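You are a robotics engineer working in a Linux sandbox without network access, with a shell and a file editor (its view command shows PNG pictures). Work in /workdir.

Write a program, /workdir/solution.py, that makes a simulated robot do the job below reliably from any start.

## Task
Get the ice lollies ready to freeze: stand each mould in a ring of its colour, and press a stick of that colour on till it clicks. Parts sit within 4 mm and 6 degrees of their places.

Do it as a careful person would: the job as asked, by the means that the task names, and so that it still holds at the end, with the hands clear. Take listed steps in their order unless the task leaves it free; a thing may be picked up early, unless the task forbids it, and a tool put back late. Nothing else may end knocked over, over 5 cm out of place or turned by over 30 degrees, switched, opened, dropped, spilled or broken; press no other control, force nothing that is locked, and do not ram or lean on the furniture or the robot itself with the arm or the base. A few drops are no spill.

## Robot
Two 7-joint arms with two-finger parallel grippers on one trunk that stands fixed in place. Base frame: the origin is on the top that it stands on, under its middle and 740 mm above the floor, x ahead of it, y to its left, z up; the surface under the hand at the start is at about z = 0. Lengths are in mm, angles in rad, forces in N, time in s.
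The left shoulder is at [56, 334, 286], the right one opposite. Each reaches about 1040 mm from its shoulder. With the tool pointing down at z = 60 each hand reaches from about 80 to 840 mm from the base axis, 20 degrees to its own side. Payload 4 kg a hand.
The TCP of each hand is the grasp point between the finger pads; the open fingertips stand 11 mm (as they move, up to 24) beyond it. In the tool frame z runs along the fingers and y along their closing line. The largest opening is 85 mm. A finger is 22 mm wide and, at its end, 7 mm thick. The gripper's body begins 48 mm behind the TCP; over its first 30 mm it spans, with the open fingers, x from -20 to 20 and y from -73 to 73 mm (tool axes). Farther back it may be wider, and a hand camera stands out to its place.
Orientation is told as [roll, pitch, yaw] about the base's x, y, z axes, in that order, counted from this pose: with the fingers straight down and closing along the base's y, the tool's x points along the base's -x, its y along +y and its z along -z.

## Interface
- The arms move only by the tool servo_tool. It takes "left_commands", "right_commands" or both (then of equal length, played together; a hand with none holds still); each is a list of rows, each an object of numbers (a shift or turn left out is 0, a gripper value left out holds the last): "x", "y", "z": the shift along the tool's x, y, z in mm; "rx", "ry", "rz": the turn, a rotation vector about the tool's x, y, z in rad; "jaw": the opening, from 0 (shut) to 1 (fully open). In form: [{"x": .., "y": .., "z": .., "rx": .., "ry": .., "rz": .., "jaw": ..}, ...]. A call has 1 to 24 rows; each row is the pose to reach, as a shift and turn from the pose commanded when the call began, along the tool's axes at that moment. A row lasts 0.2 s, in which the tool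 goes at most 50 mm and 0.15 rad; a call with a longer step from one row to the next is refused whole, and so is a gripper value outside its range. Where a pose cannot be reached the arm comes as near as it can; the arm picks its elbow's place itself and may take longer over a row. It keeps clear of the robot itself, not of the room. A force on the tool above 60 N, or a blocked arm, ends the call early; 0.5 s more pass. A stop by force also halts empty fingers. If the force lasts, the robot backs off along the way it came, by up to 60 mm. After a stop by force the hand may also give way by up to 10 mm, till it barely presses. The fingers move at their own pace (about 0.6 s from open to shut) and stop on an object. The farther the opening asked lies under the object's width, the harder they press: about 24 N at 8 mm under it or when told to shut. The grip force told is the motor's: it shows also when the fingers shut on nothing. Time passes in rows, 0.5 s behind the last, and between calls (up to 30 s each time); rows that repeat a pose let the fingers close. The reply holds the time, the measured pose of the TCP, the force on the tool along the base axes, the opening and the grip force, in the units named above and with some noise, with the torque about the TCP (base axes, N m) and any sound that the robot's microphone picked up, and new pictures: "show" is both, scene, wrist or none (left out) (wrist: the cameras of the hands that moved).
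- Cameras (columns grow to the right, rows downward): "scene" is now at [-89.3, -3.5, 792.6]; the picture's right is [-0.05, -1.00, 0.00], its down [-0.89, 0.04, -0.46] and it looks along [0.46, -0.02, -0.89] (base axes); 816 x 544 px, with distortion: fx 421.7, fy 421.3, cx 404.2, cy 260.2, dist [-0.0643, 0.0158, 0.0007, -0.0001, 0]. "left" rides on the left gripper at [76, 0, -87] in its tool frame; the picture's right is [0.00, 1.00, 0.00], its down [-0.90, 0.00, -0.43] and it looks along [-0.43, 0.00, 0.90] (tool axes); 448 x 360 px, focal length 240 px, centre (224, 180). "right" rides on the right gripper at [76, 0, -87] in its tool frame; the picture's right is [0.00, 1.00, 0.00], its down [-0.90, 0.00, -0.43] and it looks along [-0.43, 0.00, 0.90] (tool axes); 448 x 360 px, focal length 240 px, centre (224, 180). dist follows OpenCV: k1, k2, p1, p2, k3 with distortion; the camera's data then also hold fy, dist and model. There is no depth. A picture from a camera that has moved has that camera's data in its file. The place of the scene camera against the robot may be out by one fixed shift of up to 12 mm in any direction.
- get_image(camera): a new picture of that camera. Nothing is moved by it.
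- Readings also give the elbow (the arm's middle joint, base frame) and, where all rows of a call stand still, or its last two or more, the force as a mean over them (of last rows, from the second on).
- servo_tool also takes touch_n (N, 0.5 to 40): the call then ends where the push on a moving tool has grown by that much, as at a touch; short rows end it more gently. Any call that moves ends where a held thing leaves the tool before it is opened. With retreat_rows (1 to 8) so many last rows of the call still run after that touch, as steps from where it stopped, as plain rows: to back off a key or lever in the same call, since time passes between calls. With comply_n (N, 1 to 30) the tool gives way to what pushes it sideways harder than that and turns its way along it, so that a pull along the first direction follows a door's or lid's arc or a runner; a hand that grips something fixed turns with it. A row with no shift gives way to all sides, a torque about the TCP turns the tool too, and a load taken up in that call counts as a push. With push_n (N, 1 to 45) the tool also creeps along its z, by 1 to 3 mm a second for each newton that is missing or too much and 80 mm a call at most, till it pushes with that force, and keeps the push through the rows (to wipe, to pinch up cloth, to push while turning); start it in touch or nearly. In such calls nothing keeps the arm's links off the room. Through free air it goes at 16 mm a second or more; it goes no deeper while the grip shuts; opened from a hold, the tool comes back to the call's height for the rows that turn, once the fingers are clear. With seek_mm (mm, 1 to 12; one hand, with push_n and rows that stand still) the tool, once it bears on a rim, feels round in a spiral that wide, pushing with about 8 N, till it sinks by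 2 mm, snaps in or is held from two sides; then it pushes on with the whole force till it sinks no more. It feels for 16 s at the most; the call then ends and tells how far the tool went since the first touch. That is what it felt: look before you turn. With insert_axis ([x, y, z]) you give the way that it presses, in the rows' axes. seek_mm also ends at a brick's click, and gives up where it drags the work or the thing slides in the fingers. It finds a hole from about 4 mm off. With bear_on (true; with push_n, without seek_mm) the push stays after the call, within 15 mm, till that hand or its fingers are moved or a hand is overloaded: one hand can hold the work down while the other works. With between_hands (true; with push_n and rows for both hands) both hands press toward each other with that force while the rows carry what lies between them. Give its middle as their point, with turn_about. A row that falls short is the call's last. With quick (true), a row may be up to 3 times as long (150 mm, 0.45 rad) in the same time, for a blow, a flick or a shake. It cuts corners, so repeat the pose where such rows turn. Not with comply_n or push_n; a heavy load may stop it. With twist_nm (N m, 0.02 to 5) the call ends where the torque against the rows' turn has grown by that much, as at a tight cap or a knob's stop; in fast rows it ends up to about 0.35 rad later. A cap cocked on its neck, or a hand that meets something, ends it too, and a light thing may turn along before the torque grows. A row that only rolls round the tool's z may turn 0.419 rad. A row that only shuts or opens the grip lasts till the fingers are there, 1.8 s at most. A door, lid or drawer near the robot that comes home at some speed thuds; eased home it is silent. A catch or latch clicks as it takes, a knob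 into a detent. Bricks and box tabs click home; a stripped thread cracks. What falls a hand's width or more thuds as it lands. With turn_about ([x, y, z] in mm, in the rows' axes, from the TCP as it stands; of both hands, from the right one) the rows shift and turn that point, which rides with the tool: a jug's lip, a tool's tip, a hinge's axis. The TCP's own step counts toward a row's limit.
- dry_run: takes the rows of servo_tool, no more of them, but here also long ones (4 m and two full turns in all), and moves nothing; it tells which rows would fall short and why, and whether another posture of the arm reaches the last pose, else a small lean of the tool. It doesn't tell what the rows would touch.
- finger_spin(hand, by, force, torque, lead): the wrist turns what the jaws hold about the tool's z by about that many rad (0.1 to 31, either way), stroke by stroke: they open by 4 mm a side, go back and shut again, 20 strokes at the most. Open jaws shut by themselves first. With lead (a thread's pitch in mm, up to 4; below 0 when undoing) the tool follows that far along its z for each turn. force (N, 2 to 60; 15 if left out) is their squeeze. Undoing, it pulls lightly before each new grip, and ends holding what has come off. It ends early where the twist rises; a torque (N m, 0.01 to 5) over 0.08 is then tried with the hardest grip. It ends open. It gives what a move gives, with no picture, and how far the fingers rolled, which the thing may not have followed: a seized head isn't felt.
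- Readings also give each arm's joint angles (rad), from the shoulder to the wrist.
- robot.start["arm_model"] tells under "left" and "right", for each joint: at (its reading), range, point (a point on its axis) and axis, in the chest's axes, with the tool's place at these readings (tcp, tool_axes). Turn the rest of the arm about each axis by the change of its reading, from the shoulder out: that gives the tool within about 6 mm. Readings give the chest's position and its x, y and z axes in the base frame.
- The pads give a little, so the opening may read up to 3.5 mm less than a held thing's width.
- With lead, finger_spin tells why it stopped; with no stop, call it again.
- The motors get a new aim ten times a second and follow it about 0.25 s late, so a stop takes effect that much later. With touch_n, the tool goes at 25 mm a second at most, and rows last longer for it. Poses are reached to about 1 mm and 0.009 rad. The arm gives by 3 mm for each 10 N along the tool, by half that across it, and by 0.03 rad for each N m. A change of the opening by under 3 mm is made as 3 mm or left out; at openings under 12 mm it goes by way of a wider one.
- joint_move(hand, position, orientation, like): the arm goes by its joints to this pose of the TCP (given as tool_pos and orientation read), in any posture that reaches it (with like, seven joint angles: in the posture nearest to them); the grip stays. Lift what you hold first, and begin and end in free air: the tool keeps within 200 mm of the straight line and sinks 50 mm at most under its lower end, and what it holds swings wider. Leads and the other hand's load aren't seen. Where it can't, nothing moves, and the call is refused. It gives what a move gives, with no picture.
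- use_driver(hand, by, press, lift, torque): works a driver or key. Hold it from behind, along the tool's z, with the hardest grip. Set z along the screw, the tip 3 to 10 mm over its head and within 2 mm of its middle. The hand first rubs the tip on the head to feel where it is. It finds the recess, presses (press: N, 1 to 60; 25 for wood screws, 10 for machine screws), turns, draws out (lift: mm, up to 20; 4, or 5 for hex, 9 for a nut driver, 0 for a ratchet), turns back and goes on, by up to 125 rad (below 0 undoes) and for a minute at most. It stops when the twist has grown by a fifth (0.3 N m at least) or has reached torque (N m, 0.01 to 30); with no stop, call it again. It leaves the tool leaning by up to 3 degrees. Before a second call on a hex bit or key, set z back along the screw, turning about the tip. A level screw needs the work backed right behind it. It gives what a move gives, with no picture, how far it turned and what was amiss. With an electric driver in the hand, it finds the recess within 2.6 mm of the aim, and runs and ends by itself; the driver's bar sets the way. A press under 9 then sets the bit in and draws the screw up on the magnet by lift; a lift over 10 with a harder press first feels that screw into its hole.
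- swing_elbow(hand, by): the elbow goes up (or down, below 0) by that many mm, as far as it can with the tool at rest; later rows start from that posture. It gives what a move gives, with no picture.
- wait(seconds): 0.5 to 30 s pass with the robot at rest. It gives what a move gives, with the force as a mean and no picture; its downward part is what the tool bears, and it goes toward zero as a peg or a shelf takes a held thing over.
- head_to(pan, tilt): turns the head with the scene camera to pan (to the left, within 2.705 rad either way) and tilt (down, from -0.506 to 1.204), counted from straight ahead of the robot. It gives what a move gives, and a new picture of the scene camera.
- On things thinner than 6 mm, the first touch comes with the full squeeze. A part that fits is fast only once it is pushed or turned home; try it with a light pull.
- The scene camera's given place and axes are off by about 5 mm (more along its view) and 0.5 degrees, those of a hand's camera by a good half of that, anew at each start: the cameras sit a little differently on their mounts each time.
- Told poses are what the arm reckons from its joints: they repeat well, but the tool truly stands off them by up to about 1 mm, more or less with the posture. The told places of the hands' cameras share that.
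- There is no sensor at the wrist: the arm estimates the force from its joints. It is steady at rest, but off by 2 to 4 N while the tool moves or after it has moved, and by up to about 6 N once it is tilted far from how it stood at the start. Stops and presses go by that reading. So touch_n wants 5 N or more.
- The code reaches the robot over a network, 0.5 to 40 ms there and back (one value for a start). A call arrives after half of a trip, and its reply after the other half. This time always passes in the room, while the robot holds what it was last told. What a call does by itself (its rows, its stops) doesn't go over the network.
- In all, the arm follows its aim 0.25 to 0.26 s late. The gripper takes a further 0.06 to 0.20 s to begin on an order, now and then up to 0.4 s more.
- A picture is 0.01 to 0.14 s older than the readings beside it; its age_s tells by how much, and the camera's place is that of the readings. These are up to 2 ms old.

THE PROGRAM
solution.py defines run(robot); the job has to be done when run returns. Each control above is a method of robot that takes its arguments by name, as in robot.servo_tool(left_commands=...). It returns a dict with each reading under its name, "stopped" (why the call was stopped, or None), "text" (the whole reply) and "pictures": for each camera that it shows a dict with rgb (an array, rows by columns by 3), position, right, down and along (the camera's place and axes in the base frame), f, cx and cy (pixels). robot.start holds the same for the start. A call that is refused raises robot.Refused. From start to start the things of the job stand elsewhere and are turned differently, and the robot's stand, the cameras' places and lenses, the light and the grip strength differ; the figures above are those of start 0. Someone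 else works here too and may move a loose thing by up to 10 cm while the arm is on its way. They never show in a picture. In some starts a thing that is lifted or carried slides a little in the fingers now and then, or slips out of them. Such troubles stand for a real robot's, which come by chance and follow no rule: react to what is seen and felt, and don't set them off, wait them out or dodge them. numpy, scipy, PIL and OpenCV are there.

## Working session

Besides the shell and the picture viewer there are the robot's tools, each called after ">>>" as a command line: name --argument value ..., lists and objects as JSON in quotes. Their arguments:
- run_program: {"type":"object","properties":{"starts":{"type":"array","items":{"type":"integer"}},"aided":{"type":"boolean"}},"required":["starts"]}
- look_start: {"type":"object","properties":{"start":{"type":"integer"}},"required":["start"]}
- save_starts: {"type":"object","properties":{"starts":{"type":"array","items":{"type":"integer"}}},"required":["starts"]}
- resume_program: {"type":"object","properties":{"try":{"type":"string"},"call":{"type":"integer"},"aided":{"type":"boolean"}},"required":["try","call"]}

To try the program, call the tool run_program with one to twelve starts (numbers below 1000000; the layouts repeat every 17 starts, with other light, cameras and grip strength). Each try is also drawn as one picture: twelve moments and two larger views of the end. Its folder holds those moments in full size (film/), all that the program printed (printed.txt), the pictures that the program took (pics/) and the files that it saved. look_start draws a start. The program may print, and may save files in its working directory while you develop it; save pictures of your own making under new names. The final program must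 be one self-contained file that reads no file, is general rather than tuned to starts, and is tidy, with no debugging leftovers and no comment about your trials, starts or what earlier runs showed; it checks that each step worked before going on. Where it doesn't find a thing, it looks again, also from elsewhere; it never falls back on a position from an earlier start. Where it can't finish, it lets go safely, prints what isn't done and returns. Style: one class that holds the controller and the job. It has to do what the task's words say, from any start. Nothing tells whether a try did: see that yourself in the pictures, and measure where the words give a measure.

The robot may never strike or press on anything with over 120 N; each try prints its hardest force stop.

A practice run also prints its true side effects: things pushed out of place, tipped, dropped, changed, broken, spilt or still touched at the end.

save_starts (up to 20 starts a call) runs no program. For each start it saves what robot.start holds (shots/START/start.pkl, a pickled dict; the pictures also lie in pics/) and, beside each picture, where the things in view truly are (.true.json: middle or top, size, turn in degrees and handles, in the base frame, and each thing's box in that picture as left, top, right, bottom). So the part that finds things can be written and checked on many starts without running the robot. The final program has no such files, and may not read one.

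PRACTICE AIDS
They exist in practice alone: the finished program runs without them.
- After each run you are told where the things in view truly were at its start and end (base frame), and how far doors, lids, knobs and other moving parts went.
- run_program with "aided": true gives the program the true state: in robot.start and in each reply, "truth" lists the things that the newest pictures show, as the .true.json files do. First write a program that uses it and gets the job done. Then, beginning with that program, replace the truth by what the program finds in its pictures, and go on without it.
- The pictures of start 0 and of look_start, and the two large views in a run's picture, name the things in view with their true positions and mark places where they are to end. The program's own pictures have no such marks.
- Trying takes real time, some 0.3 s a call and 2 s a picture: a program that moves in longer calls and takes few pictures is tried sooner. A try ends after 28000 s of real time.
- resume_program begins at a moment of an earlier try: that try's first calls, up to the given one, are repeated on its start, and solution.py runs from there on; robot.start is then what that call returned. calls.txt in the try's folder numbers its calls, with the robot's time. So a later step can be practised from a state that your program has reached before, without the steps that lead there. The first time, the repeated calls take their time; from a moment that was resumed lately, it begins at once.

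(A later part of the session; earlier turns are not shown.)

```bash
cd /workdir && cat src/35_world.py src/40_arm.py
```

```text
    # ------------------------------------------------------------------ what is where

    def resting(self):
        return [thing for thing in self.things if not self.load or thing is not self.load.thing]

    def is_loose(self, thing):
        return thing.ring is None and not (self.load and thing is self.load.thing)

    def loose(self):
        return list(filter(self.is_loose, self.things))

    def seated(self, kind, ring):
        return next((thing for thing in self.things if thing.kind == kind and thing.ring == ring), None)

    def seat(self, ring):
        """Where the point of a mould or stick belongs at a ring."""
        return np.append(self.ring_centres(self.stand)[ring, :2], SEAT_HEIGHT)

    def open_rings(self, thing):
        """The rings that are ready for a thing and have nothing else lying on them."""
        others = [(other.p, other.u, part) for other in self.loose() if other is not thing for part in SOLID[other.kind]]
        return [ring for ring in np.flatnonzero(self.ring_colours == thing.colour)
                if not self.seated(thing.kind, ring) and (thing.kind == "mould" or self.seated("mould", ring))
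                and self.to_cylinders(self.seat(ring) - [[0, 0, 0], [0, 0, 25]], others).min() > 20]

    def surplus(self, kind, colour):
        """How many more things of a kind and colour are known than there are rings for."""
        known = sum(thing.kind == kind and thing.colour == colour for thing in self.things)
        return known - np.count_nonzero(self.ring_colours == colour)

    def at_large(self, kind, colour):
        """Whether a thing of a kind and colour can still be lying about."""
        return sum((thing.kind, thing.colour) == (kind, colour) for thing in self.things if not self.is_loose(thing)) < 2

    def add(self, found, ring=None):
        self.things.append(SimpleNamespace(**vars(found), ring=ring, clicked=False, failures=0))

    def forget(self, thing):
        self.things = [other for other in self.things if other is not thing]

    def near(self, spot, radius):
        return np.linalg.norm(self.cells - spot[:2], axis=1) < radius

    def follow_load(self):
        """Put the thing in hand where the hand has it."""
        if self.load:
            p, R = self.pose(self.load.hand)
            self.load.thing.p, self.load.thing.u = p + R @ self.load.grip.p, R @ self.load.grip.u

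    def take_view(self, camera):
        self.follow_load()
        return self.make_view(camera, self.robot.get_image(camera=camera)["pictures"][camera])

    def look(self, camera):
        """Take a picture and bring the furniture and the loose things up to date with it."""
        view = self.take_view(camera)
        self.mark_known(view)
        self.stand = self.track_piece(view, "stand", self.stand, self.stand_outline, self.find_stand)
        self.holder = self.track_piece(view, "holder", self.holder, self.holder_outline, self.find_holder)
        for thing in self.things:
            if thing.ring is not None:
                thing.p = self.seat(thing.ring)
        self.track_things(view)
        return view

    def track_piece(self, view, name, place, outline, find):
        """The place of the stand or the holder, brought up to date with a view."""
        def in_view(place):
            return outline(view, place)[4].sum() > 35

        def fit(start):
            return self.fit(lambda x: [outline(view, x)], start, self.variances(8.0, 8.0, 0.08), 12.0)

        if place is not None:
            if not in_view(place):
                return place
            fitted, covariance, support = fit(place)
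            if support > 0.5 and np.linalg.norm(fitted[:2] - place[:2]) < 8:
                old = self.covariances[name] + self.variances(0.3, 0.3, 0.002)
                place, self.covariances[name] = self.merge(place, old, fitted, covariance)
                return place
        start = find(view)
        if start is not None and in_view(start):
            fitted, covariance, support = fit(start)
            if support > 0.6 or place is None:
                place, self.covariances[name] = fitted, covariance
        return place

    def track_things(self, view):
        """Confirm the known things in a view, add the new ones, and forget those that have gone."""
        self.mark_known(view)
        unsure = []
        for thing in self.loose():
            if self.contrast(view, thing.colour, self.coloured_parts(thing.kind, thing.u), thing.p, thing.u)[1] > 0.5:
                fitted = self.refit(view, thing)
                if fitted.quality < 0.8 or fitted.grain < 0.5 * thing.grain:
                    unsure.append((thing, fitted))
                    continue
                self.update(thing, fitted)
            self.explain(view, thing)
        for found in self.detect(view):
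            shape = self.silhouette(view, found, 0.0)
            same = [(thing, fitted) for thing, fitted in unsure if thing.colour == found.colour
                    and thing.view is not view and self.silhouette(view, thing, 0.0)[shape].mean() > 0.3]
            if not same:
                self.add(found)
                continue
            thing, fitted = same[0]
            if found.quality > fitted.quality + np.interp(thing.grain / found.grain, (0.5, 1, 2), (0.2, 0.03, -0.05)):
                vars(thing).update(vars(found))
            else:
                self.update(thing, fitted)
        for thing, fitted in unsure:
            shape = self.silhouette(view, thing, 0.0) & (view.hidden[thing.colour] + view.backdrop[thing.colour] == 0)
            if thing.view is view:
                continue
            if fitted.quality > 0.55:
                self.update(thing, fitted)
                self.explain(view, thing)
            elif (shape & view.unexplained[thing.colour]).sum() < 0.08 * shape.sum():
                self.forget(thing)
        points = np.column_stack([self.cells, np.full(len(self.cells), 25.0)])
        pixels = self.project(view, points)
        stray = cv2.erode(np.any(list(view.unexplained.values()), axis=0).astype(np.uint8), np.ones((3, 3)))
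        self.doubt *= 1 - 0.9 * self.sample(~view.covered, pixels) * self.in_front(view, points)
        self.doubt += 40 * self.sample(stray, pixels)

    def read_ring(self, view, ring):
        """How many of mould and stick a view shows in a ring, or None if it cannot tell; and where their mouth is."""
        self.mark_known(view, but=[thing for thing in self.things if thing.ring == ring])
        mould, stick = (self.fit_solid(view, self.ring_colours[ring], solid, self.seat(ring), UP,
                                       self.variances(1.5, 1.5, play, [0.01] * 3), 4.0)
                        for solid, play in (((RIM,), 0.5), ((RIM, LID, HANDLE, HANDLE_END), 1.5)))
        sight = min(mould.sight, stick.sight)
        if sight > 0.3 and stick.quality > max(mould.quality + 0.05, 0.6):
            return 2, stick.p
        if sight > 0.3 and mould.quality > max(stick.quality + 0.1, 0.7):
            return 1, mould.p
        return 0 if sight > 0.45 and max(mould.quality, stick.quality) < 0.2 else None, self.seat(ring)

    def settle_ring(self, ring, count):
        """Take it that a ring holds so many of mould and stick."""
        for kind, there in zip(KINDS, (count > 0, count > 1)):
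            thing = self.seated(kind, ring)
            if thing and not there:
                self.forget(thing)
                self.doubt[self.near(thing.p, 200)] += 1
            elif there and not thing:
                self.things = [other for other in self.things if np.linalg.norm(other.p - self.seat(ring)) > 20
                               or not self.is_loose(other)]
                self.add(SimpleNamespace(kind=kind, colour=self.ring_colours[ring], p=self.seat(ring), u=UP), ring)

    def check_load(self):
        """Raise if the thing in hand is no longer between the fingers."""
        if self.load:
            hand, thing = self.load.hand, self.load.thing
            if abs(self.gap(hand) + 1 - GRIP_WIDTH[self.load.grip.part]) > 4.5:
                self.load, self.rings_in_doubt = None, self.rings_in_doubt or self.load.lifted
                self.forget(thing)
                self.doubt[self.near(self.pose(hand)[0], 120)] += 5
                raise RuntimeError(f"the {thing.colour} {thing.kind} is not in the fingers")

    def refit_grip(self, view):
        """See how far a stick has slid and turned between the fingers, if the grip shows it from the side."""
        load, (p, R) = self.load, self.pose(self.load.hand)
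        colour, solid, grip = load.thing.colour, SOLID["stick"], load.grip
        if grip.part != "handle" or grip.u[0] > -0.3:
            return

        def pose(x):
            u = np.sin(x[..., 2:]) * R[:, 0] - np.cos(x[..., 2:]) * R[:, 2]
            return p + x[..., :1] * R[:, 0] + x[..., 1:2] * R[:, 2] - grip.station * u, u

        def fit(start, covariance):
            x, covariance, support = self.fit(lambda x: [self.solid_outline(view, colour, solid, *pose(x))],
                                              start, covariance, 4.0)
            step, sight = self.contrast(view, colour, solid, *pose(x))
            return SimpleNamespace(x=x, covariance=covariance, quality=(support + step[0]) / 2, sight=sight[0])

        self.mark_known(view, but=[load.thing])
        known = np.append((grip.p + grip.station * grip.u)[::2], np.arctan2(grip.u[0], -grip.u[2]))
        best = fit(known, load.covariance + self.variances(0.4, 0.4, 0.006))
        if best.quality < 0.8:
            slides = np.arange(-18.0, 19.0, 3.0)
            changes = np.column_stack(self.grid(slides, slides, np.linspace(-0.6, 0.6, 21)))
            step, sight = self.contrast(view, colour, solid, *pose(known + changes), 5.0)
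            size = np.linalg.norm(changes / [20.0, 20.0, 0.6], axis=1)
            others = [fit(known + changes[k], self.variances(5.0, 5.0, 0.1))
                      for k in np.argsort(0.1 * size - step * np.minimum(sight / 0.6, 1))[:4]]
            others = [other for other in others if other.sight > 0.55 and other.quality > max(best.quality + 0.08, 0.8)]
            best = max(others, key=lambda other: other.quality, default=best)
        if best.quality > 0.65 and best.sight > 0.35:
            load.covariance, (load.thing.p, load.thing.u) = best.covariance, pose(best.x)
            grip.p, grip.u = (load.thing.p - p) @ R, load.thing.u @ R
    # ------------------------------------------------------------------ the arms' model

    def read_arm(self, hand):
        """An arm's joint axes, moved to where they lie with all joints at zero."""
        model = self.robot.start["arm_model"][hand]
        chest = np.array(self.robot.start["chest position"])
        low, high = np.array(model["range"]).T
        arm = SimpleNamespace(points=np.array(model["point"]) + chest, axes=self.unit(np.array(model["axis"])),
                              tcp=np.array(model["tcp"]) + chest, low=low, high=high,
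                              frame=Rotation.from_matrix(np.array(model["tool_axes"]).T).as_matrix())
        arm.tcp, arm.frame, arm.points, arm.axes = (part[0] for part in self.forward(arm, -np.array([model["at"]])))
        return arm

    def forward(self, arm, q):
        """For n postures: the TCP, the tool's axes, and each joint's point and axis."""
        turns = self.turn((q[..., None] * arm.axes).reshape(-1, 3)).reshape(len(q), 7, 3, 3)
        frame, shift, points, axes = np.eye(3)[None], np.zeros((len(q), 3)), [], []
        for i in range(7):
            points.append(frame @ arm.points[i] + shift)
            frame = frame @ turns[:, i]
            axes.append(frame @ arm.axes[i])
            shift = points[-1] - frame @ arm.points[i]
        return frame @ arm.tcp + shift, frame @ arm.frame, np.stack(points, 1), np.stack(axes, 1)

    def follow(self, arm, q, p, R, rounds=3):
        """Postures for the poses, reached from q by the least joint motion, and which of them are sound."""
        for k in range(rounds + 1):
            tcp, frame, points, axes = self.forward(arm, q)
            error = np.hstack([(p - tcp) / 300, Rotation.from_matrix(R @ frame.transpose(0, 2, 1)).as_rotvec()])
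            if k < rounds:
                rates = np.concatenate([np.cross(axes, tcp[:, None] - points) / 300, axes], 2)
                step = (rates @ np.linalg.solve(rates.transpose(0, 2, 1) @ rates + 1e-4 * np.eye(6),
                                                error[..., None]))[..., 0]
                q = q + step / np.maximum(np.abs(step).max(1, keepdims=True) / 0.3, 1)
        return q, (np.linalg.norm(error, axis=1) < 0.004) & (self.joint_room(arm, q) > 0.05)

    @staticmethod
    def joint_room(arm, q):
        """How far postures are from a joint's end, or from a stretched elbow."""
        reserve = np.array([0.06, 0.06, 0.06, 0.0, 0.06, 0.06, 0.06])
        return np.minimum((np.minimum(q - arm.low, arm.high - q) - reserve).min(-1), q[..., 3] - 0.25)

    def postures(self, arm, p, R):
        """Rough postures for n poses: the pose's index, the joints, and how far the elbow is swung aside."""
        shoulder, elbow, wrist = arm.points[[1, 3, 5]]
        upper, lower = elbow[2] - shoulder[2], wrist[2] - elbow[2]
        index, swivel, flip_shoulder, flip_wrist = self.grid(
            np.arange(len(p)), (0.0, -0.4, 0.4, -0.8, 0.8, -1.2, 1.2), (0, 1), (0, 1))
        reach = (p - (arm.tcp[2] - wrist[2]) * R[:, :, 2] - shoulder)[index]
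        length = np.linalg.norm(reach, axis=1)
        bend = np.arccos(np.clip((length ** 2 - upper ** 2 - lower ** 2) / (2 * upper * lower), -1, 1))
        ahead = self.unit(reach)
        level = self.unit(np.cross(UP, ahead))
        hinge = np.cos(swivel)[:, None] * level + np.sin(swivel)[:, None] * np.cross(ahead, level)
        lift = np.arctan2(lower * np.sin(bend), upper + lower * np.cos(bend))[:, None]
        along = np.cos(lift) * ahead + np.sin(lift) * np.cross(ahead, hinge)
        upper_frame = np.stack([np.cross(hinge, along), hinge, along], 2)
        wrist_turn = (upper_frame @ self.turn(bend[:, None] * [0, 1, 0])).transpose(0, 2, 1) @ R[index] @ arm.frame.T

        def euler(m, flip):
            sign = 1 - 2 * flip
            return (np.arctan2(sign * m[:, 1, 2], sign * m[:, 0, 2]), sign * np.arccos(np.clip(m[:, 2, 2], -1, 1)),
                    np.arctan2(sign * m[:, 2, 1], -sign * m[:, 2, 0]))

        q = np.column_stack([*euler(upper_frame, flip_shoulder), bend, *euler(wrist_turn, flip_wrist)])
        q = q * np.sign(arm.axes.sum(1))
        sound = self.joint_room(arm, q) > 0.04
        return index[sound], q[sound], swivel[sound]

    @staticmethod
    def fingertip(gap):
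        """How far the fingertips stand beyond the TCP at an opening."""
        return np.sqrt(57.15 ** 2 - (gap / 2 - 5.5) ** 2) - 32.5

    def hand_balls(self, gap):
        """Balls (x, y, z, radius) in the tool's frame that enclose the hand at an opening."""
        tip, half = self.fingertip(gap), gap / 2
        balls = [(0, 0, z, 40) for z in (-125, -165, -205, -245)]
        balls += [(0, 0, -310, 57), (79, 0, -100, 21), (52, 0, -115, 12), (-42, 0, -97, 20), (-42, 0, -113, 19)]
        balls += [(50, y, -156, 25) for y in (-28, 0, 28)]
        for side in (-1, 1):
            balls += [(x, side * (half + 3.5), tip - 4, 4.5) for x in (-7, 7)]
            balls += [(x, side * (half + 7), tip - back, 7.5) for x in (-4, 4) for back in (13, 26)]
            balls += [(0, side * (half + 12), tip - 47, 19), (0, side * (half / 2 + 38), tip / 2 - 71, 16),
                      (0, side * (53 + half / 6), -85, 16), (0, side * 18, -72, 26)]
        return np.array(balls, float)

    def finger_boxes(self, hand):
        """Boxes round a hand's two fingers as they stand."""
        (p, R), gap = self.pose(hand), self.gap(hand)
        return [(p + R @ [0, side * (gap / 2 + 4.5), self.fingertip(gap) - 29], R, np.array([12.0, 5.0, 30.0]))
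                for side in (-1, 1)]

    def body(self, hand, q, balls):
        """Centres and radii of balls that enclose an arm, and the given balls on its tool, for n postures."""
        tcp, frame, points, _ = self.forward(self.arms[hand], q)
        shares = np.array([0.25, 0.45, 0.65, 0.85, 1.0])[:, None]
        shoulder, elbow, wrist = (points[:, i, None] for i in (1, 3, 5))
        centres = np.concatenate([shoulder + shares * (elbow - shoulder), elbow + shares[:4] * (wrist - elbow),
                                  tcp[:, None] + balls[:, :3] @ frame.transpose(0, 2, 1)], 1)
        return centres, np.concatenate([[60, 58, 58, 60, 68, 55, 52, 50, 52], balls[:, 3]])

    def joints(self, hand):
        return np.array(self.state[hand + "_joint angles"], float)

    def pose(self, hand):
        turn = Rotation.from_euler("xyz", self.state[hand + "_orientation"]).as_matrix()
        return np.array(self.state[hand + "_tool_pos"], float), turn @ TOOL_DOWN

    def gap(self, hand):
        return float(np.clip(self.state[hand + "_finger_gap"], 0, 85))

    def arm_balls(self, hand):
        """Centres and radii of balls that enclose an arm as it stands."""
        centres, radii = self.body(hand, self.joints(hand)[None], self.hand_balls(self.gap(hand)))
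        return centres[0], radii

    def robot_balls(self):
        """Centres and radii of balls that enclose the whole robot as it stands."""
        centres, radii = map(list, zip(*map(self.arm_balls, HANDS)))
        for p, u, (low, high, r, _) in self.fixed_cylinders():
            stations = np.linspace(low, high, int((high - low) / r) + 2)
            centres.append(p + stations[:, None] * u)
            radii.append(np.full(len(stations), r))
        return np.vstack(centres), np.concatenate(radii)

    def fixed_cylinders(self):
        """The parts of the robot that stay in place: the head's foot and post, and each arm's column."""
        cylinders = [(np.zeros(3), UP, (0.0, 60.0, 52.0, 52.0)),
                     (85 * UP, self.heading(0.0), (-100.0, 76.0, 36.0, 36.0)),
                     (np.array([-10.0, 0, 105.0]), self.heading(np.pi, 1.38), (0.0, 520.0, 20.0, 20.0))]
        for arm in self.arms.values():
            foot = arm.points[0] * [1, 1, 0]
            cylinders += [(foot, UP, (0.0, 220.0, 50.0, 50.0)), (foot, UP, (220.0, 335.0, 68.0, 68.0))]
        return cylinders
```

```bash
cd /workdir && cat src/50_plan.py src/60_move.py
```

```text
    # ------------------------------------------------------------------ clearance

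    @staticmethod
    def excess(*beyond):
        """Signed distance to a shape, from how far points lie beyond its faces in each direction."""
        return np.sqrt(sum(np.maximum(part, 0) ** 2 for part in beyond)) + np.minimum(np.max(beyond, axis=0), 0)

    def to_cylinders(self, points, cylinders):
        nearest = np.full(points.shape[:-1], np.inf)
        for p, u, (low, high, *radii) in cylinders:
            along = (points - p) @ u
            across = np.sqrt(np.maximum(((points - p) ** 2).sum(-1) - along ** 2, 0))
            nearest = np.minimum(nearest, self.excess(across - max(radii), np.maximum(low - along, along - high)))
        return nearest

    def to_boxes(self, points, boxes):
        nearest = np.full(points.shape[:-1], np.inf)
        for centre, axes, half in boxes:
            nearest = np.minimum(nearest, self.excess(*np.moveaxis(np.abs((points - centre) @ axes) - half, -1, 0)))
        return nearest

    @staticmethod
    def margin(radii):
        return 4 + 0.3 * radii

    def clearance(self, centres, radii, floor, ignore=None):
        """The least clearance of each of n sets of balls from a level floor and all that stands still."""
        distance = np.minimum(centres[..., 2] - floor, self.before_wall(centres) - 15)
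        head = self.head, UP, (-170.0, 70.0, 100.0, 100.0)
        distance = np.minimum(distance, self.to_cylinders(centres, [head, *self.fixed_cylinders()]))
        if self.leaflet is not None:
            distance = np.minimum(distance, self.to_boxes(centres, [self.leaflet_box(10.0)]))
        if floor < TRAVEL_FLOOR:
            low = centres[..., 2] - radii - 2 * self.margin(radii) < TRAVEL_FLOOR
            solids = [(thing.p, thing.u, part) for thing in self.resting() if thing is not ignore
                      for part in SOLID[thing.kind]]
            boxes = [self.box(place, size, 2.0) for place, size in self.furniture()]
            distance[low] = np.min([distance[low], self.to_cylinders(centres[low], solids),
                                    self.to_boxes(centres[low], boxes)], axis=0)
        return ((distance - radii) / self.margin(radii)).min(-1)

    def hand_clearance(self, p, R, gap, ignore):
        """The least clearance of a hand alone, in n poses."""
        balls = self.hand_balls(gap)
        return self.clearance(p[:, None] + balls[:, :3] @ R.transpose(0, 2, 1), balls[:, 3], 0.0, ignore)

    def apart(self, centres, radii, others, other_radii):
        """The least clearance of each of n sets of balls from other balls, one set or n."""
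        squared = ((centres ** 2).sum(-1)[..., None] + (others ** 2).sum(-1)[..., None, :]
                   - 2 * centres @ np.swapaxes(others, -1, -2))
        distance = (np.sqrt(np.maximum(squared, 0)) - other_radii).min(-1)
        return ((distance - radii) / self.margin(radii)).min(-1)

    def arm_clearance(self, hand, q, balls, floor, ignore=None, others=None):
        """The least clearance of an arm in n postures, also from itself and from the other arm's balls."""
        centres, radii = self.body(hand, q, balls)
        others = others or (self.arms[OTHER[hand]].points[1:2] + 90 * UP, np.array([62.0]))
        return np.min([self.clearance(centres[:, 2:], radii[2:], floor, ignore), self.apart(centres, radii, *others),
                       self.apart(centres[:, 9:], radii[9:], centres[:, :5], radii[:5])], axis=0)

    def carried_balls(self, gap, grip=None):
        """Balls in the tool's frame that enclose the hand and what it holds by a grip."""
        if grip is None:
            return self.hand_balls(gap)
        mould, stick = ((-12, 23), (-38, 21), (-64, 21)), ((-54, 7), (-32, 9), (0, 24), (30, 10))
        load = [(*(grip.p + s * grip.u), r) for s, r in (mould if grip.kind == "mould" else stick)]
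        return np.vstack([self.hand_balls(gap), load])

    # ------------------------------------------------------------------ planning

    @staticmethod
    def effort(q, near):
        """About the seconds that a joint move takes; every cost is counted in these."""
        return 2.5 * np.abs(q - near).max(-1) + 0.5 * np.abs(q - near).sum(-1)

    @staticmethod
    def crowding(clearance):
        return 40 * np.maximum(1.2 - clearance, 0) ** 2 + 3 * np.maximum(2.5 - clearance, 0)

    def awkwardness(self, arm, q):
        return 50 * np.maximum(0.3 - self.joint_room(arm, q), 0) + 15 * np.maximum(0.35 - np.abs(q[..., 5]), 0)

    @staticmethod
    def away(R, side=UP):
        """The way nearest to straight up that keeps between the fingers and does not run against a side.

        It is scaled to a rise of one.
        """
        way, closing = UP - np.clip(side[2], -0.7, 0) * side, R[..., 1]
        way = way - (closing @ way)[..., None] * closing
        return way / np.maximum(way[..., 2:], 0.5)

    def sweep(self, hand, q, p, R, heights, balls, ignore, side):
        """Follow n poses through heights above them: the postures, and the least clearance on the way."""
        path, least = [], np.inf
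        for height in heights:
            q, sound = self.follow(self.arms[hand], q, p + height * self.away(R, side), R)
            least = np.minimum(least, np.where(sound, self.arm_clearance(hand, q, balls, 0.0, ignore), -1.0))
            path.append(q)
        return np.stack(path, 1), least

    def visits(self, hand, p, R, cost, near, gap, ignore=None, lift=LIFT, side=UP):
        """Ways for an arm to come straight down on one of n poses, roughly the cheapest first."""
        arm, balls = self.arms[hand], self.hand_balls(gap)
        clearance = self.hand_clearance(p, R, gap, ignore)
        usable = np.flatnonzero(clearance > TIGHT)
        if not len(usable):
            return
        index, q, swivel = self.postures(arm, p[usable], R[usable])
        index = usable[index]
        cost = cost[index] + 2 * np.abs(swivel) + 14 * np.abs(R[index, 2, 1])
        order = np.argsort(cost + self.crowding(clearance[index]) + self.effort(q, near) + self.awkwardness(arm, q))
        for batch in filter(len, np.split(order, (60, 180, 420, 900))):
            which = index[batch]
            heights = lift * np.array([0, 0.12, 0.3, 0.6, 1])
            path, least = self.sweep(hand, q[batch], p[which], R[which], heights, balls, ignore, side)
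            total = (cost[batch] + self.crowding(least) + self.effort(path[:, -1], near)
                     + self.awkwardness(arm, path).max(1))
            for k in np.argsort(total):
                if least[k] > TIGHT:
                    yield SimpleNamespace(hand=hand, index=which[k], p=p[which[k]], R=R[which[k]], path=path[k],
                                          top=path[k, -1], gap=gap, side=side, clearance=least[k], cost=total[k])

    def grip(self, kind, part, tilt, opening, depth):
        """A way to hold a part: the thing's point and axis in the tool's frame."""
        sine, cosine = np.sin(np.radians(tilt)), np.cos(np.radians(tilt))
        finger = depth * abs(cosine) + 11 * abs(sine)
        station = {"rim": -4.0, "body": -42.0, "handle": 8 + finger, "blade": -12 - finger - 35 * max(cosine, 0)}[part]
        u = np.array([sine, 0.0, -cosine])
        return SimpleNamespace(kind=kind, part=part, lower=part == LOWER_PART[kind], opening=opening, station=station,
                               p=(self.fingertip(GRIP_WIDTH[part]) - depth) * UP - station * u, u=u)

    def tool_poses(self, grip, p, u, closing):
        """Poses of the tool that hold a thing at (p, u) by a grip, for n rough closing lines."""
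        closing = self.unit(np.cross(np.cross(u, np.atleast_2d(closing)), u))
        held = np.array([grip.u, [0, 1, 0], np.cross(grip.u, [0, 1, 0])])
        R = np.stack([np.broadcast_to(u, closing.shape), closing, np.cross(u, closing)], 2) @ held
        return p - R @ grip.p, R

    def closing_lines(self, u, rolls=(0.0,)):
        """Directions across a thing: all round an upright one, and level or rolled across a lying one."""
        if abs(u[2]) > 0.95:
            return self.heading(np.arange(24) * np.pi / 12)
        level = self.unit(np.cross(UP, u))
        return np.array([self.turn((roll + flip) * u) @ level for roll in rolls for flip in (0, np.pi)])

    def picks(self, hand, thing):
        """Visits that take a thing, roughly the cheapest first; failures on it stir the choice."""
        upright, closing = thing.u[2] > 0.95, self.closing_lines(thing.u, (0.0, -0.25, 0.25, -0.5, 0.5))

        def by(part, opening, depth, surcharge):
            tilts = UPRIGHT_TILTS if upright else LYING_TILTS[part]
            grips = [self.grip(thing.kind, part, tilt, opening, depth) for tilt in tilts]
            p, R = map(np.concatenate, zip(*(self.tool_poses(grip, thing.p, thing.u, closing) for grip in grips)))
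            cost = np.repeat(list(tilts.values()), len(closing)) + surcharge + REGRIP_COST * grips[0].lower
            cost = cost + thing.failures * self.random.uniform(10, 25, len(cost))
            side = -thing.u if grips[0].lower else thing.u
            for visit in self.visits(hand, p, R, cost, self.joints(hand), opening, thing, side=side):
                visit.thing, visit.grip = thing, grips[visit.index // len(closing)]
                yield visit

        settings = UPRIGHT_GRIPS if upright else LYING_GRIPS
        return self.cheapest(by(part, *setting) for part in (UPPER_PART[thing.kind], LOWER_PART[thing.kind])
                             for setting in settings.get(part, ()))

    def shoves(self, hand, thing):
        """Visits from which the shut fingertips can shove an end of a thing towards open space."""
        ends = {"mould": (BODY[0], RIM[1]), "stick": (BLADE[0] + 8, LID[0], HANDLE[1])}[thing.kind]
        station, course, run_up, spin, tilt = self.grid(ends, np.arange(24) * np.pi / 12, (20.0, 40.0),
                                                        np.arange(4) * np.pi / 2, (0.0, 0.4, -0.4))
        end, way = thing.p + station[:, None] * thing.u, self.heading(course)
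        R = self.turn((course + spin)[:, None] * UP) @ self.turn(tilt[:, None] * [0, 1, 0]) @ TOOL_DOWN
        p = end - 3 * UP - self.fingertip(0.0) * R[:, :, 2]
        stroke = np.min([self.hand_clearance(p + s * way, R, 0.0, thing) for s in np.linspace(0, SHOVE, 4)], axis=0)
        ahead = np.stack([end + SHOVE * way, thing.p - 25 * thing.u + SHOVE * way], 1)
        room = self.clearance(ahead, np.full(2, 20.0), -1000.0, thing)
        good = np.flatnonzero((stroke > TIGHT) & (room > 0) & self.on_table(end + SHOVE * way, 70))
        cost = self.crowding(stroke) - 6 * np.minimum(room, 4) + thing.failures * self.random.uniform(0, 4, len(p))
        for visit in self.visits(hand, (p - run_up[:, None] * way)[good], R[good], cost[good], self.joints(hand), 0.0):
            visit.thing, visit.goal = thing, (p + SHOVE * way)[good[visit.index]]
            yield visit

    @staticmethod
    def cheapest(sources):
        return heapq.merge(*sources, key=lambda visit: visit.cost)

    def placings(self, hand, thing, grip, near):
        """Visits that bring a gripped thing to a ring that waits for it."""
        rings, closing = self.open_rings(thing), self.closing_lines(UP)
        if grip.lower or not rings:
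            return
        p, R = map(np.concatenate, zip(*(self.tool_poses(grip, self.seat(ring), UP, closing) for ring in rings)))
        cost = thing.failures * self.random.uniform(0, 15, len(p))
        for visit in self.visits(hand, p, R, cost, near, grip.opening, thing):
            visit.ring = rings[visit.index // len(closing)]
            yield visit

    def first_reachable(self, visits, grip=None, start=None):
        """The first of a few visits to which the arm has a way, from a posture or from where it is."""
        for visit in itertools.islice(visits, 0, 24, 4):
            posture = self.joints(visit.hand) if start is None else start
            if self.route(visit.hand, posture, visit.top, self.carried_balls(visit.gap, grip), grip) is not None:
                return visit
        return None

    def choose(self, things):
        """The cheapest pick of one of the things, counting what has to follow it, or None."""
        best, best_cost, tried = None, np.inf, []
        for pick in self.cheapest(self.picks(hand, thing) for hand in HANDS for thing in things):
            if pick.cost + 4 > best_cost or len(tried) > (20 if best else 150):
                break
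            if any(pick.grip is other.grip and pick.top[5] * other.top[5] > 0 for other in tried):
                continue
            tried.append(pick)
            placings = self.placings(pick.hand, pick.thing, pick.grip, pick.top)
            placing = self.first_reachable(placings, pick.grip, pick.top)
            cost = pick.cost + min(placing.cost if placing else np.inf, self.regrip_cost(pick.thing, pick.grip))
            if cost < best_cost and self.first_reachable([pick]):
                best, best_cost = pick, cost
        return best

    @staticmethod
    def regrip_cost(thing, grip):
        """What laying a thing down to take it again adds to a pick; only a crosswise grip has use for it."""
        if grip.lower:
            return 4.0
        return REGRIP_COST + 10 * thing.failures if abs(grip.u[0]) > 0.8 else np.inf

    def layings(self, hand, thing, grip):
        """Visits that put a gripped thing on a bare part of the table, where the best grip can take it."""
        table = self.plan_view(self.look("scene"), "white", 0.0)
        bare = (cv2.blur(table, (25, 25)).ravel() < -0.9) & (self.cells % 50 == 0).all(1)
        axes = UP[None] if grip.part == "rim" else self.heading(np.arange(8) * np.pi / 4, LYING_SLOPE[thing.kind])
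        spots = np.column_stack([self.cells[bare], np.full(bare.sum(), self.depth_below(thing.kind, axes[0]))])
        spots = spots[self.clearance(spots[:, None], np.array([65.0]), -1000.0) > 0.3]
        spots = spots[np.argsort(np.linalg.norm(spots - self.seat(1), axis=1))[:40]]
        lies = [(p, u) for p in spots for u in axes]

        def visits(hand, grip, lies, gap):
            p, R = map(np.concatenate, zip(*(self.tool_poses(grip, p, u, self.closing_lines(u)) for p, u in lies)))
            return self.visits(hand, p, R, np.zeros(len(p)), self.joints(hand), gap)

        if lies and len(axes) > 1:
            part = UPPER_PART[thing.kind]
            best = self.grip(thing.kind, part, -45, *LYING_GRIPS[part][0][:2])
            easy = {visit.index // 2 for other in HANDS
                    for visit in itertools.islice(visits(other, best, lies, best.opening), 80) if visit.clearance > 1.1}
            lies = [lies[k] for k in easy]
        return visits(hand, grip, lies, RELEASE_OPENING) if lies else ()

    def route(self, hand, start, goal, balls, grip=None, others=None):
        """Postures that lead from start to goal by straight joint moves, a mould upright; or None."""
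        arm, upright = self.arms[hand], grip is not None and grip.part == "rim"
        ends = np.array([start, goal])
        at_ends = self.arm_clearance(hand, ends, balls, TRAVEL_FLOOR, others=others) - 0.1

        def tilt(q):
            return np.arccos(np.clip(self.forward(arm, q)[1][:, 2] @ grip.u, -1, 1))

        def strain(q):
            shape, q = q.shape[:-1], q.reshape(-1, 7)
            from_ends = np.maximum(np.abs(q[:, None] - ends).max(-1) - 0.4, 0)
            wanted = np.minimum((at_ends + from_ends).min(1), 1.0)
            total = np.maximum(wanted - self.arm_clearance(hand, q, balls, TRAVEL_FLOOR, others=others), 0)
            if upright:
                total += 10 * np.maximum(tilt(q) - 0.16 - tilt(ends).max(), 0)
            return total.reshape(shape).max(-1)

        def connect(a, b, depth):
            span = np.abs(b - a).max()
            if strain(np.linspace(a, b, int(span / 0.05) + 2)) == 0:
                return [b]
            if depth == 0:
                return None
            scatter = self.random.normal(size=(80, 7)) * np.linspace(0, 0.15 + 0.15 * span, 80)[:, None]
            vias = np.clip((a + b) / 2 + scatter, arm.low + 0.2, arm.high - 0.2)
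            if upright:
                p, R = self.forward(arm, vias)[:2]
                axis = np.cross(R @ grip.u, UP)
                righting = self.unit(axis) * np.arccos(np.clip(R[:, 2] @ grip.u, -1, 1))[:, None]
                vias, sound = self.follow(arm, vias, p, self.turn(righting) @ R, 8)
                vias = vias[sound]
            vias = vias[strain(vias[:, None]) == 0] if len(vias) else vias
            if not len(vias):
                return None
            legs = np.concatenate([np.linspace(a, vias, 6, axis=1), np.linspace(vias, b, 6, axis=1)], 1)
            for via in vias[np.argsort(8 * strain(legs) + self.effort(vias, a) + self.effort(vias, b))[:2]]:
                first = connect(a, via, depth - 1)
                second = first and connect(via, b, depth - 1)
                if second:
                    return first + second
            return None

        return connect(start, goal, 3)

    # ------------------------------------------------------------------ motion

    def command(self, control, **arguments):
        try:
            self.state = getattr(self.robot, control)(**arguments)
        except self.robot.Refused as refusal:
            raise RuntimeError(f"{control} was refused: {refusal}") from refusal
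        self.clicks += any(line.startswith("heard") and ("snap" in line or "click" in line)
                           for line in self.state["text"].splitlines())

    def move(self, hand, p, R, step=35.0, **options):
        """Go straight towards a pose in rows of about step mm; returns how far from it the tool ends."""
        here, frame = self.pose(hand)
        change = np.append((p - here) @ frame, Rotation.from_matrix(frame.T @ R).as_rotvec())
        count = min(int(max(np.linalg.norm(change[:3]) / step, np.linalg.norm(change[3:]) / 0.12)) + 1, 23)
        rows = [dict(zip(("x", "y", "z", "rx", "ry", "rz"), (change * min(k / count, 1)).tolist()))
                for k in range(1, count + 2)]
        self.command("servo_tool", **{hand + "_commands": rows}, **options)
        return np.linalg.norm(self.pose(hand)[0] - p)

    def go(self, hand, p, R):
        """Go straight to a pose through free air."""
        if self.move(hand, p, R) > 5:
            raise RuntimeError(f"the {hand} hand fell short of its pose")

    def feel(self, hand, p, R):
        """Go slowly towards a pose until the tool bears on something; returns how far above it it stops."""
        for force in (6.0, 8.0, 8.0):
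            before = self.pose(hand)[0][2]
            self.move(hand, p, R, step=5.0, touch_n=force)
            height = self.pose(hand)[0][2]
            if not self.state["stopped"] or height - p[2] < 2 or before - height < 2:
                break
        return height - p[2]

    def set_jaws(self, hand, gap):
        self.command("servo_tool", **{hand + "_commands": [{"jaw": gap / FULL_OPENING}] * 3})

    def rise(self, hand):
        """Go straight up until the hand and its load are above everything on the table."""
        p, R = self.pose(hand)
        balls = self.carried_balls(self.gap(hand), self.grip_of(hand))
        lowest = (p[2] + balls[:, :3] @ R[2] - balls[:, 3] - self.margin(balls[:, 3])).min()
        if lowest < TRAVEL_FLOOR - 3:
            self.move(hand, p + (TRAVEL_FLOOR + 3 - lowest) * self.away(R), R)

    def grip_of(self, hand):
        return self.load.grip if self.load and self.load.hand == hand else None

    def hop(self, hand, start, goal, splits=4):
        """One straight joint move, split until the tool's path is nearly straight too."""
        p, R = self.forward(self.arms[hand], np.linspace(start, goal, 9))[:2]
        bulge = np.linalg.norm(p - np.linspace(p[0], p[-1], 9), axis=1).max()
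        if not splits or (bulge < 120 and p[:, 2].min() > p[[0, -1], 2].min() - 30):
            try:
                self.command("joint_move", hand=hand, position=p[-1].tolist(), like=goal.tolist(),
                             orientation=Rotation.from_matrix(R[-1] @ TOOL_DOWN).as_euler("xyz").tolist())
            except RuntimeError:
                if splits < 2:
                    raise
            else:
                self.check_load()
                if self.state["stopped"] or np.abs(self.joints(hand) - goal).max() > 0.4:
                    raise RuntimeError(f"the {hand} arm did not get to its posture")
                return
        self.hop(hand, start, (start + goal) / 2, splits - 1)
        self.hop(hand, (start + goal) / 2, goal, splits - 1)

    def travel(self, visit):
        """Bring an arm to the top of a visit, once the other arm is out of the way."""
        hand, start, grip = visit.hand, self.joints(visit.hand), self.grip_of(visit.hand)
        balls = self.carried_balls(max(visit.gap, self.gap(hand)), grip)
        stops = self.route(hand, start, visit.top, balls, grip)
        if stops is None:
            raise RuntimeError(f"the {hand} arm has no free way")
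        legs = list(zip([start] + stops, stops))
        postures = np.vstack([np.linspace(a, b, int(np.abs(b - a).max() / 0.15) + 2) for a, b in legs] + [visit.path])
        centres, radii = self.body(hand, postures, balls)
        swept = centres.reshape(-1, 3), np.tile(radii, len(postures))
        if self.apart(*self.arm_balls(OTHER[hand]), *swept) < 1:
            self.park(OTHER[hand], swept)
        for a, b in legs:
            if np.abs(b - a).max() > 0.01:
                self.hop(hand, a, b)

    def park(self, hand, swept=None):
        """Rest an arm high beside its shoulder, out of the head's view and clear of swept balls."""
        arm, start = self.arms[hand], self.joints(hand)
        signs, others = np.sign(arm.axes.sum(1)), self.arm_balls(OTHER[hand])
        bearing, lean = self.grid(np.radians(np.arange(-20, 161, 15)), (0.0, -0.3, -0.55))
        zero = np.zeros(len(lean))
        rests = signs * np.column_stack([bearing * np.sign(arm.points[0, 1]), lean, zero, zero + 1.45, zero,
                                         zero + 1.6, zero + np.clip(start[6] * signs[6], -2.5, 2.5)])
        balls = self.hand_balls(self.gap(hand))
        clearance = self.arm_clearance(hand, rests, balls, TRAVEL_FLOOR, others=others)
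        if swept is not None:
            clearance = np.minimum(clearance, self.apart(*self.body(hand, rests, balls), *swept))
        cost = 3 * np.abs(bearing - 0.5) - 2 * lean + self.crowding(clearance)
        for k in [k for k in np.argsort(cost) if clearance[k] > 0.6][:6]:
            stops = self.route(hand, start, rests[k], balls, others=others)
            if stops is not None:
                for a, b in zip([start] + stops, stops):
                    if np.abs(b - a).max() > 0.1:
                        self.hop(hand, a, b)
                return
        raise RuntimeError(f"the {hand} arm has no place to rest")

    def hover(self, hands, spot, height, yaws=np.arange(12) * np.pi / 6, tilts=(0.0, 0.3, -0.3, 0.6)):
        """Bring one of the hands to a height over a spot, with its camera looking at it; returns the hand."""
        yaw, tilt = self.grid(yaws, tilts)
        R = self.turn(yaw[:, None] * UP) @ self.turn(tilt[:, None] * [0, 1, 0]) @ TOOL_DOWN
        p = np.array([spot[0], spot[1], STAND_SIZE[2]]) - (height - STAND_SIZE[2]) * R[:, :, 2]
        visits = self.cheapest(self.visits(hand, p, R, 15 * np.abs(tilt - tilts[0]), self.joints(hand), self.gap(hand),
                                           lift=0) for hand in hands)
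        visit = self.first_reachable(visits)
        if visit is None:
            raise RuntimeError("no hand can look at the spot")
        self.travel(visit)
        return visit.hand

    def facing(self, hand):
        """The yaw of a hand, as hover counts it."""
        closing = self.pose(hand)[1][:, 1]
        return np.arctan2(-closing[0], closing[1])
```

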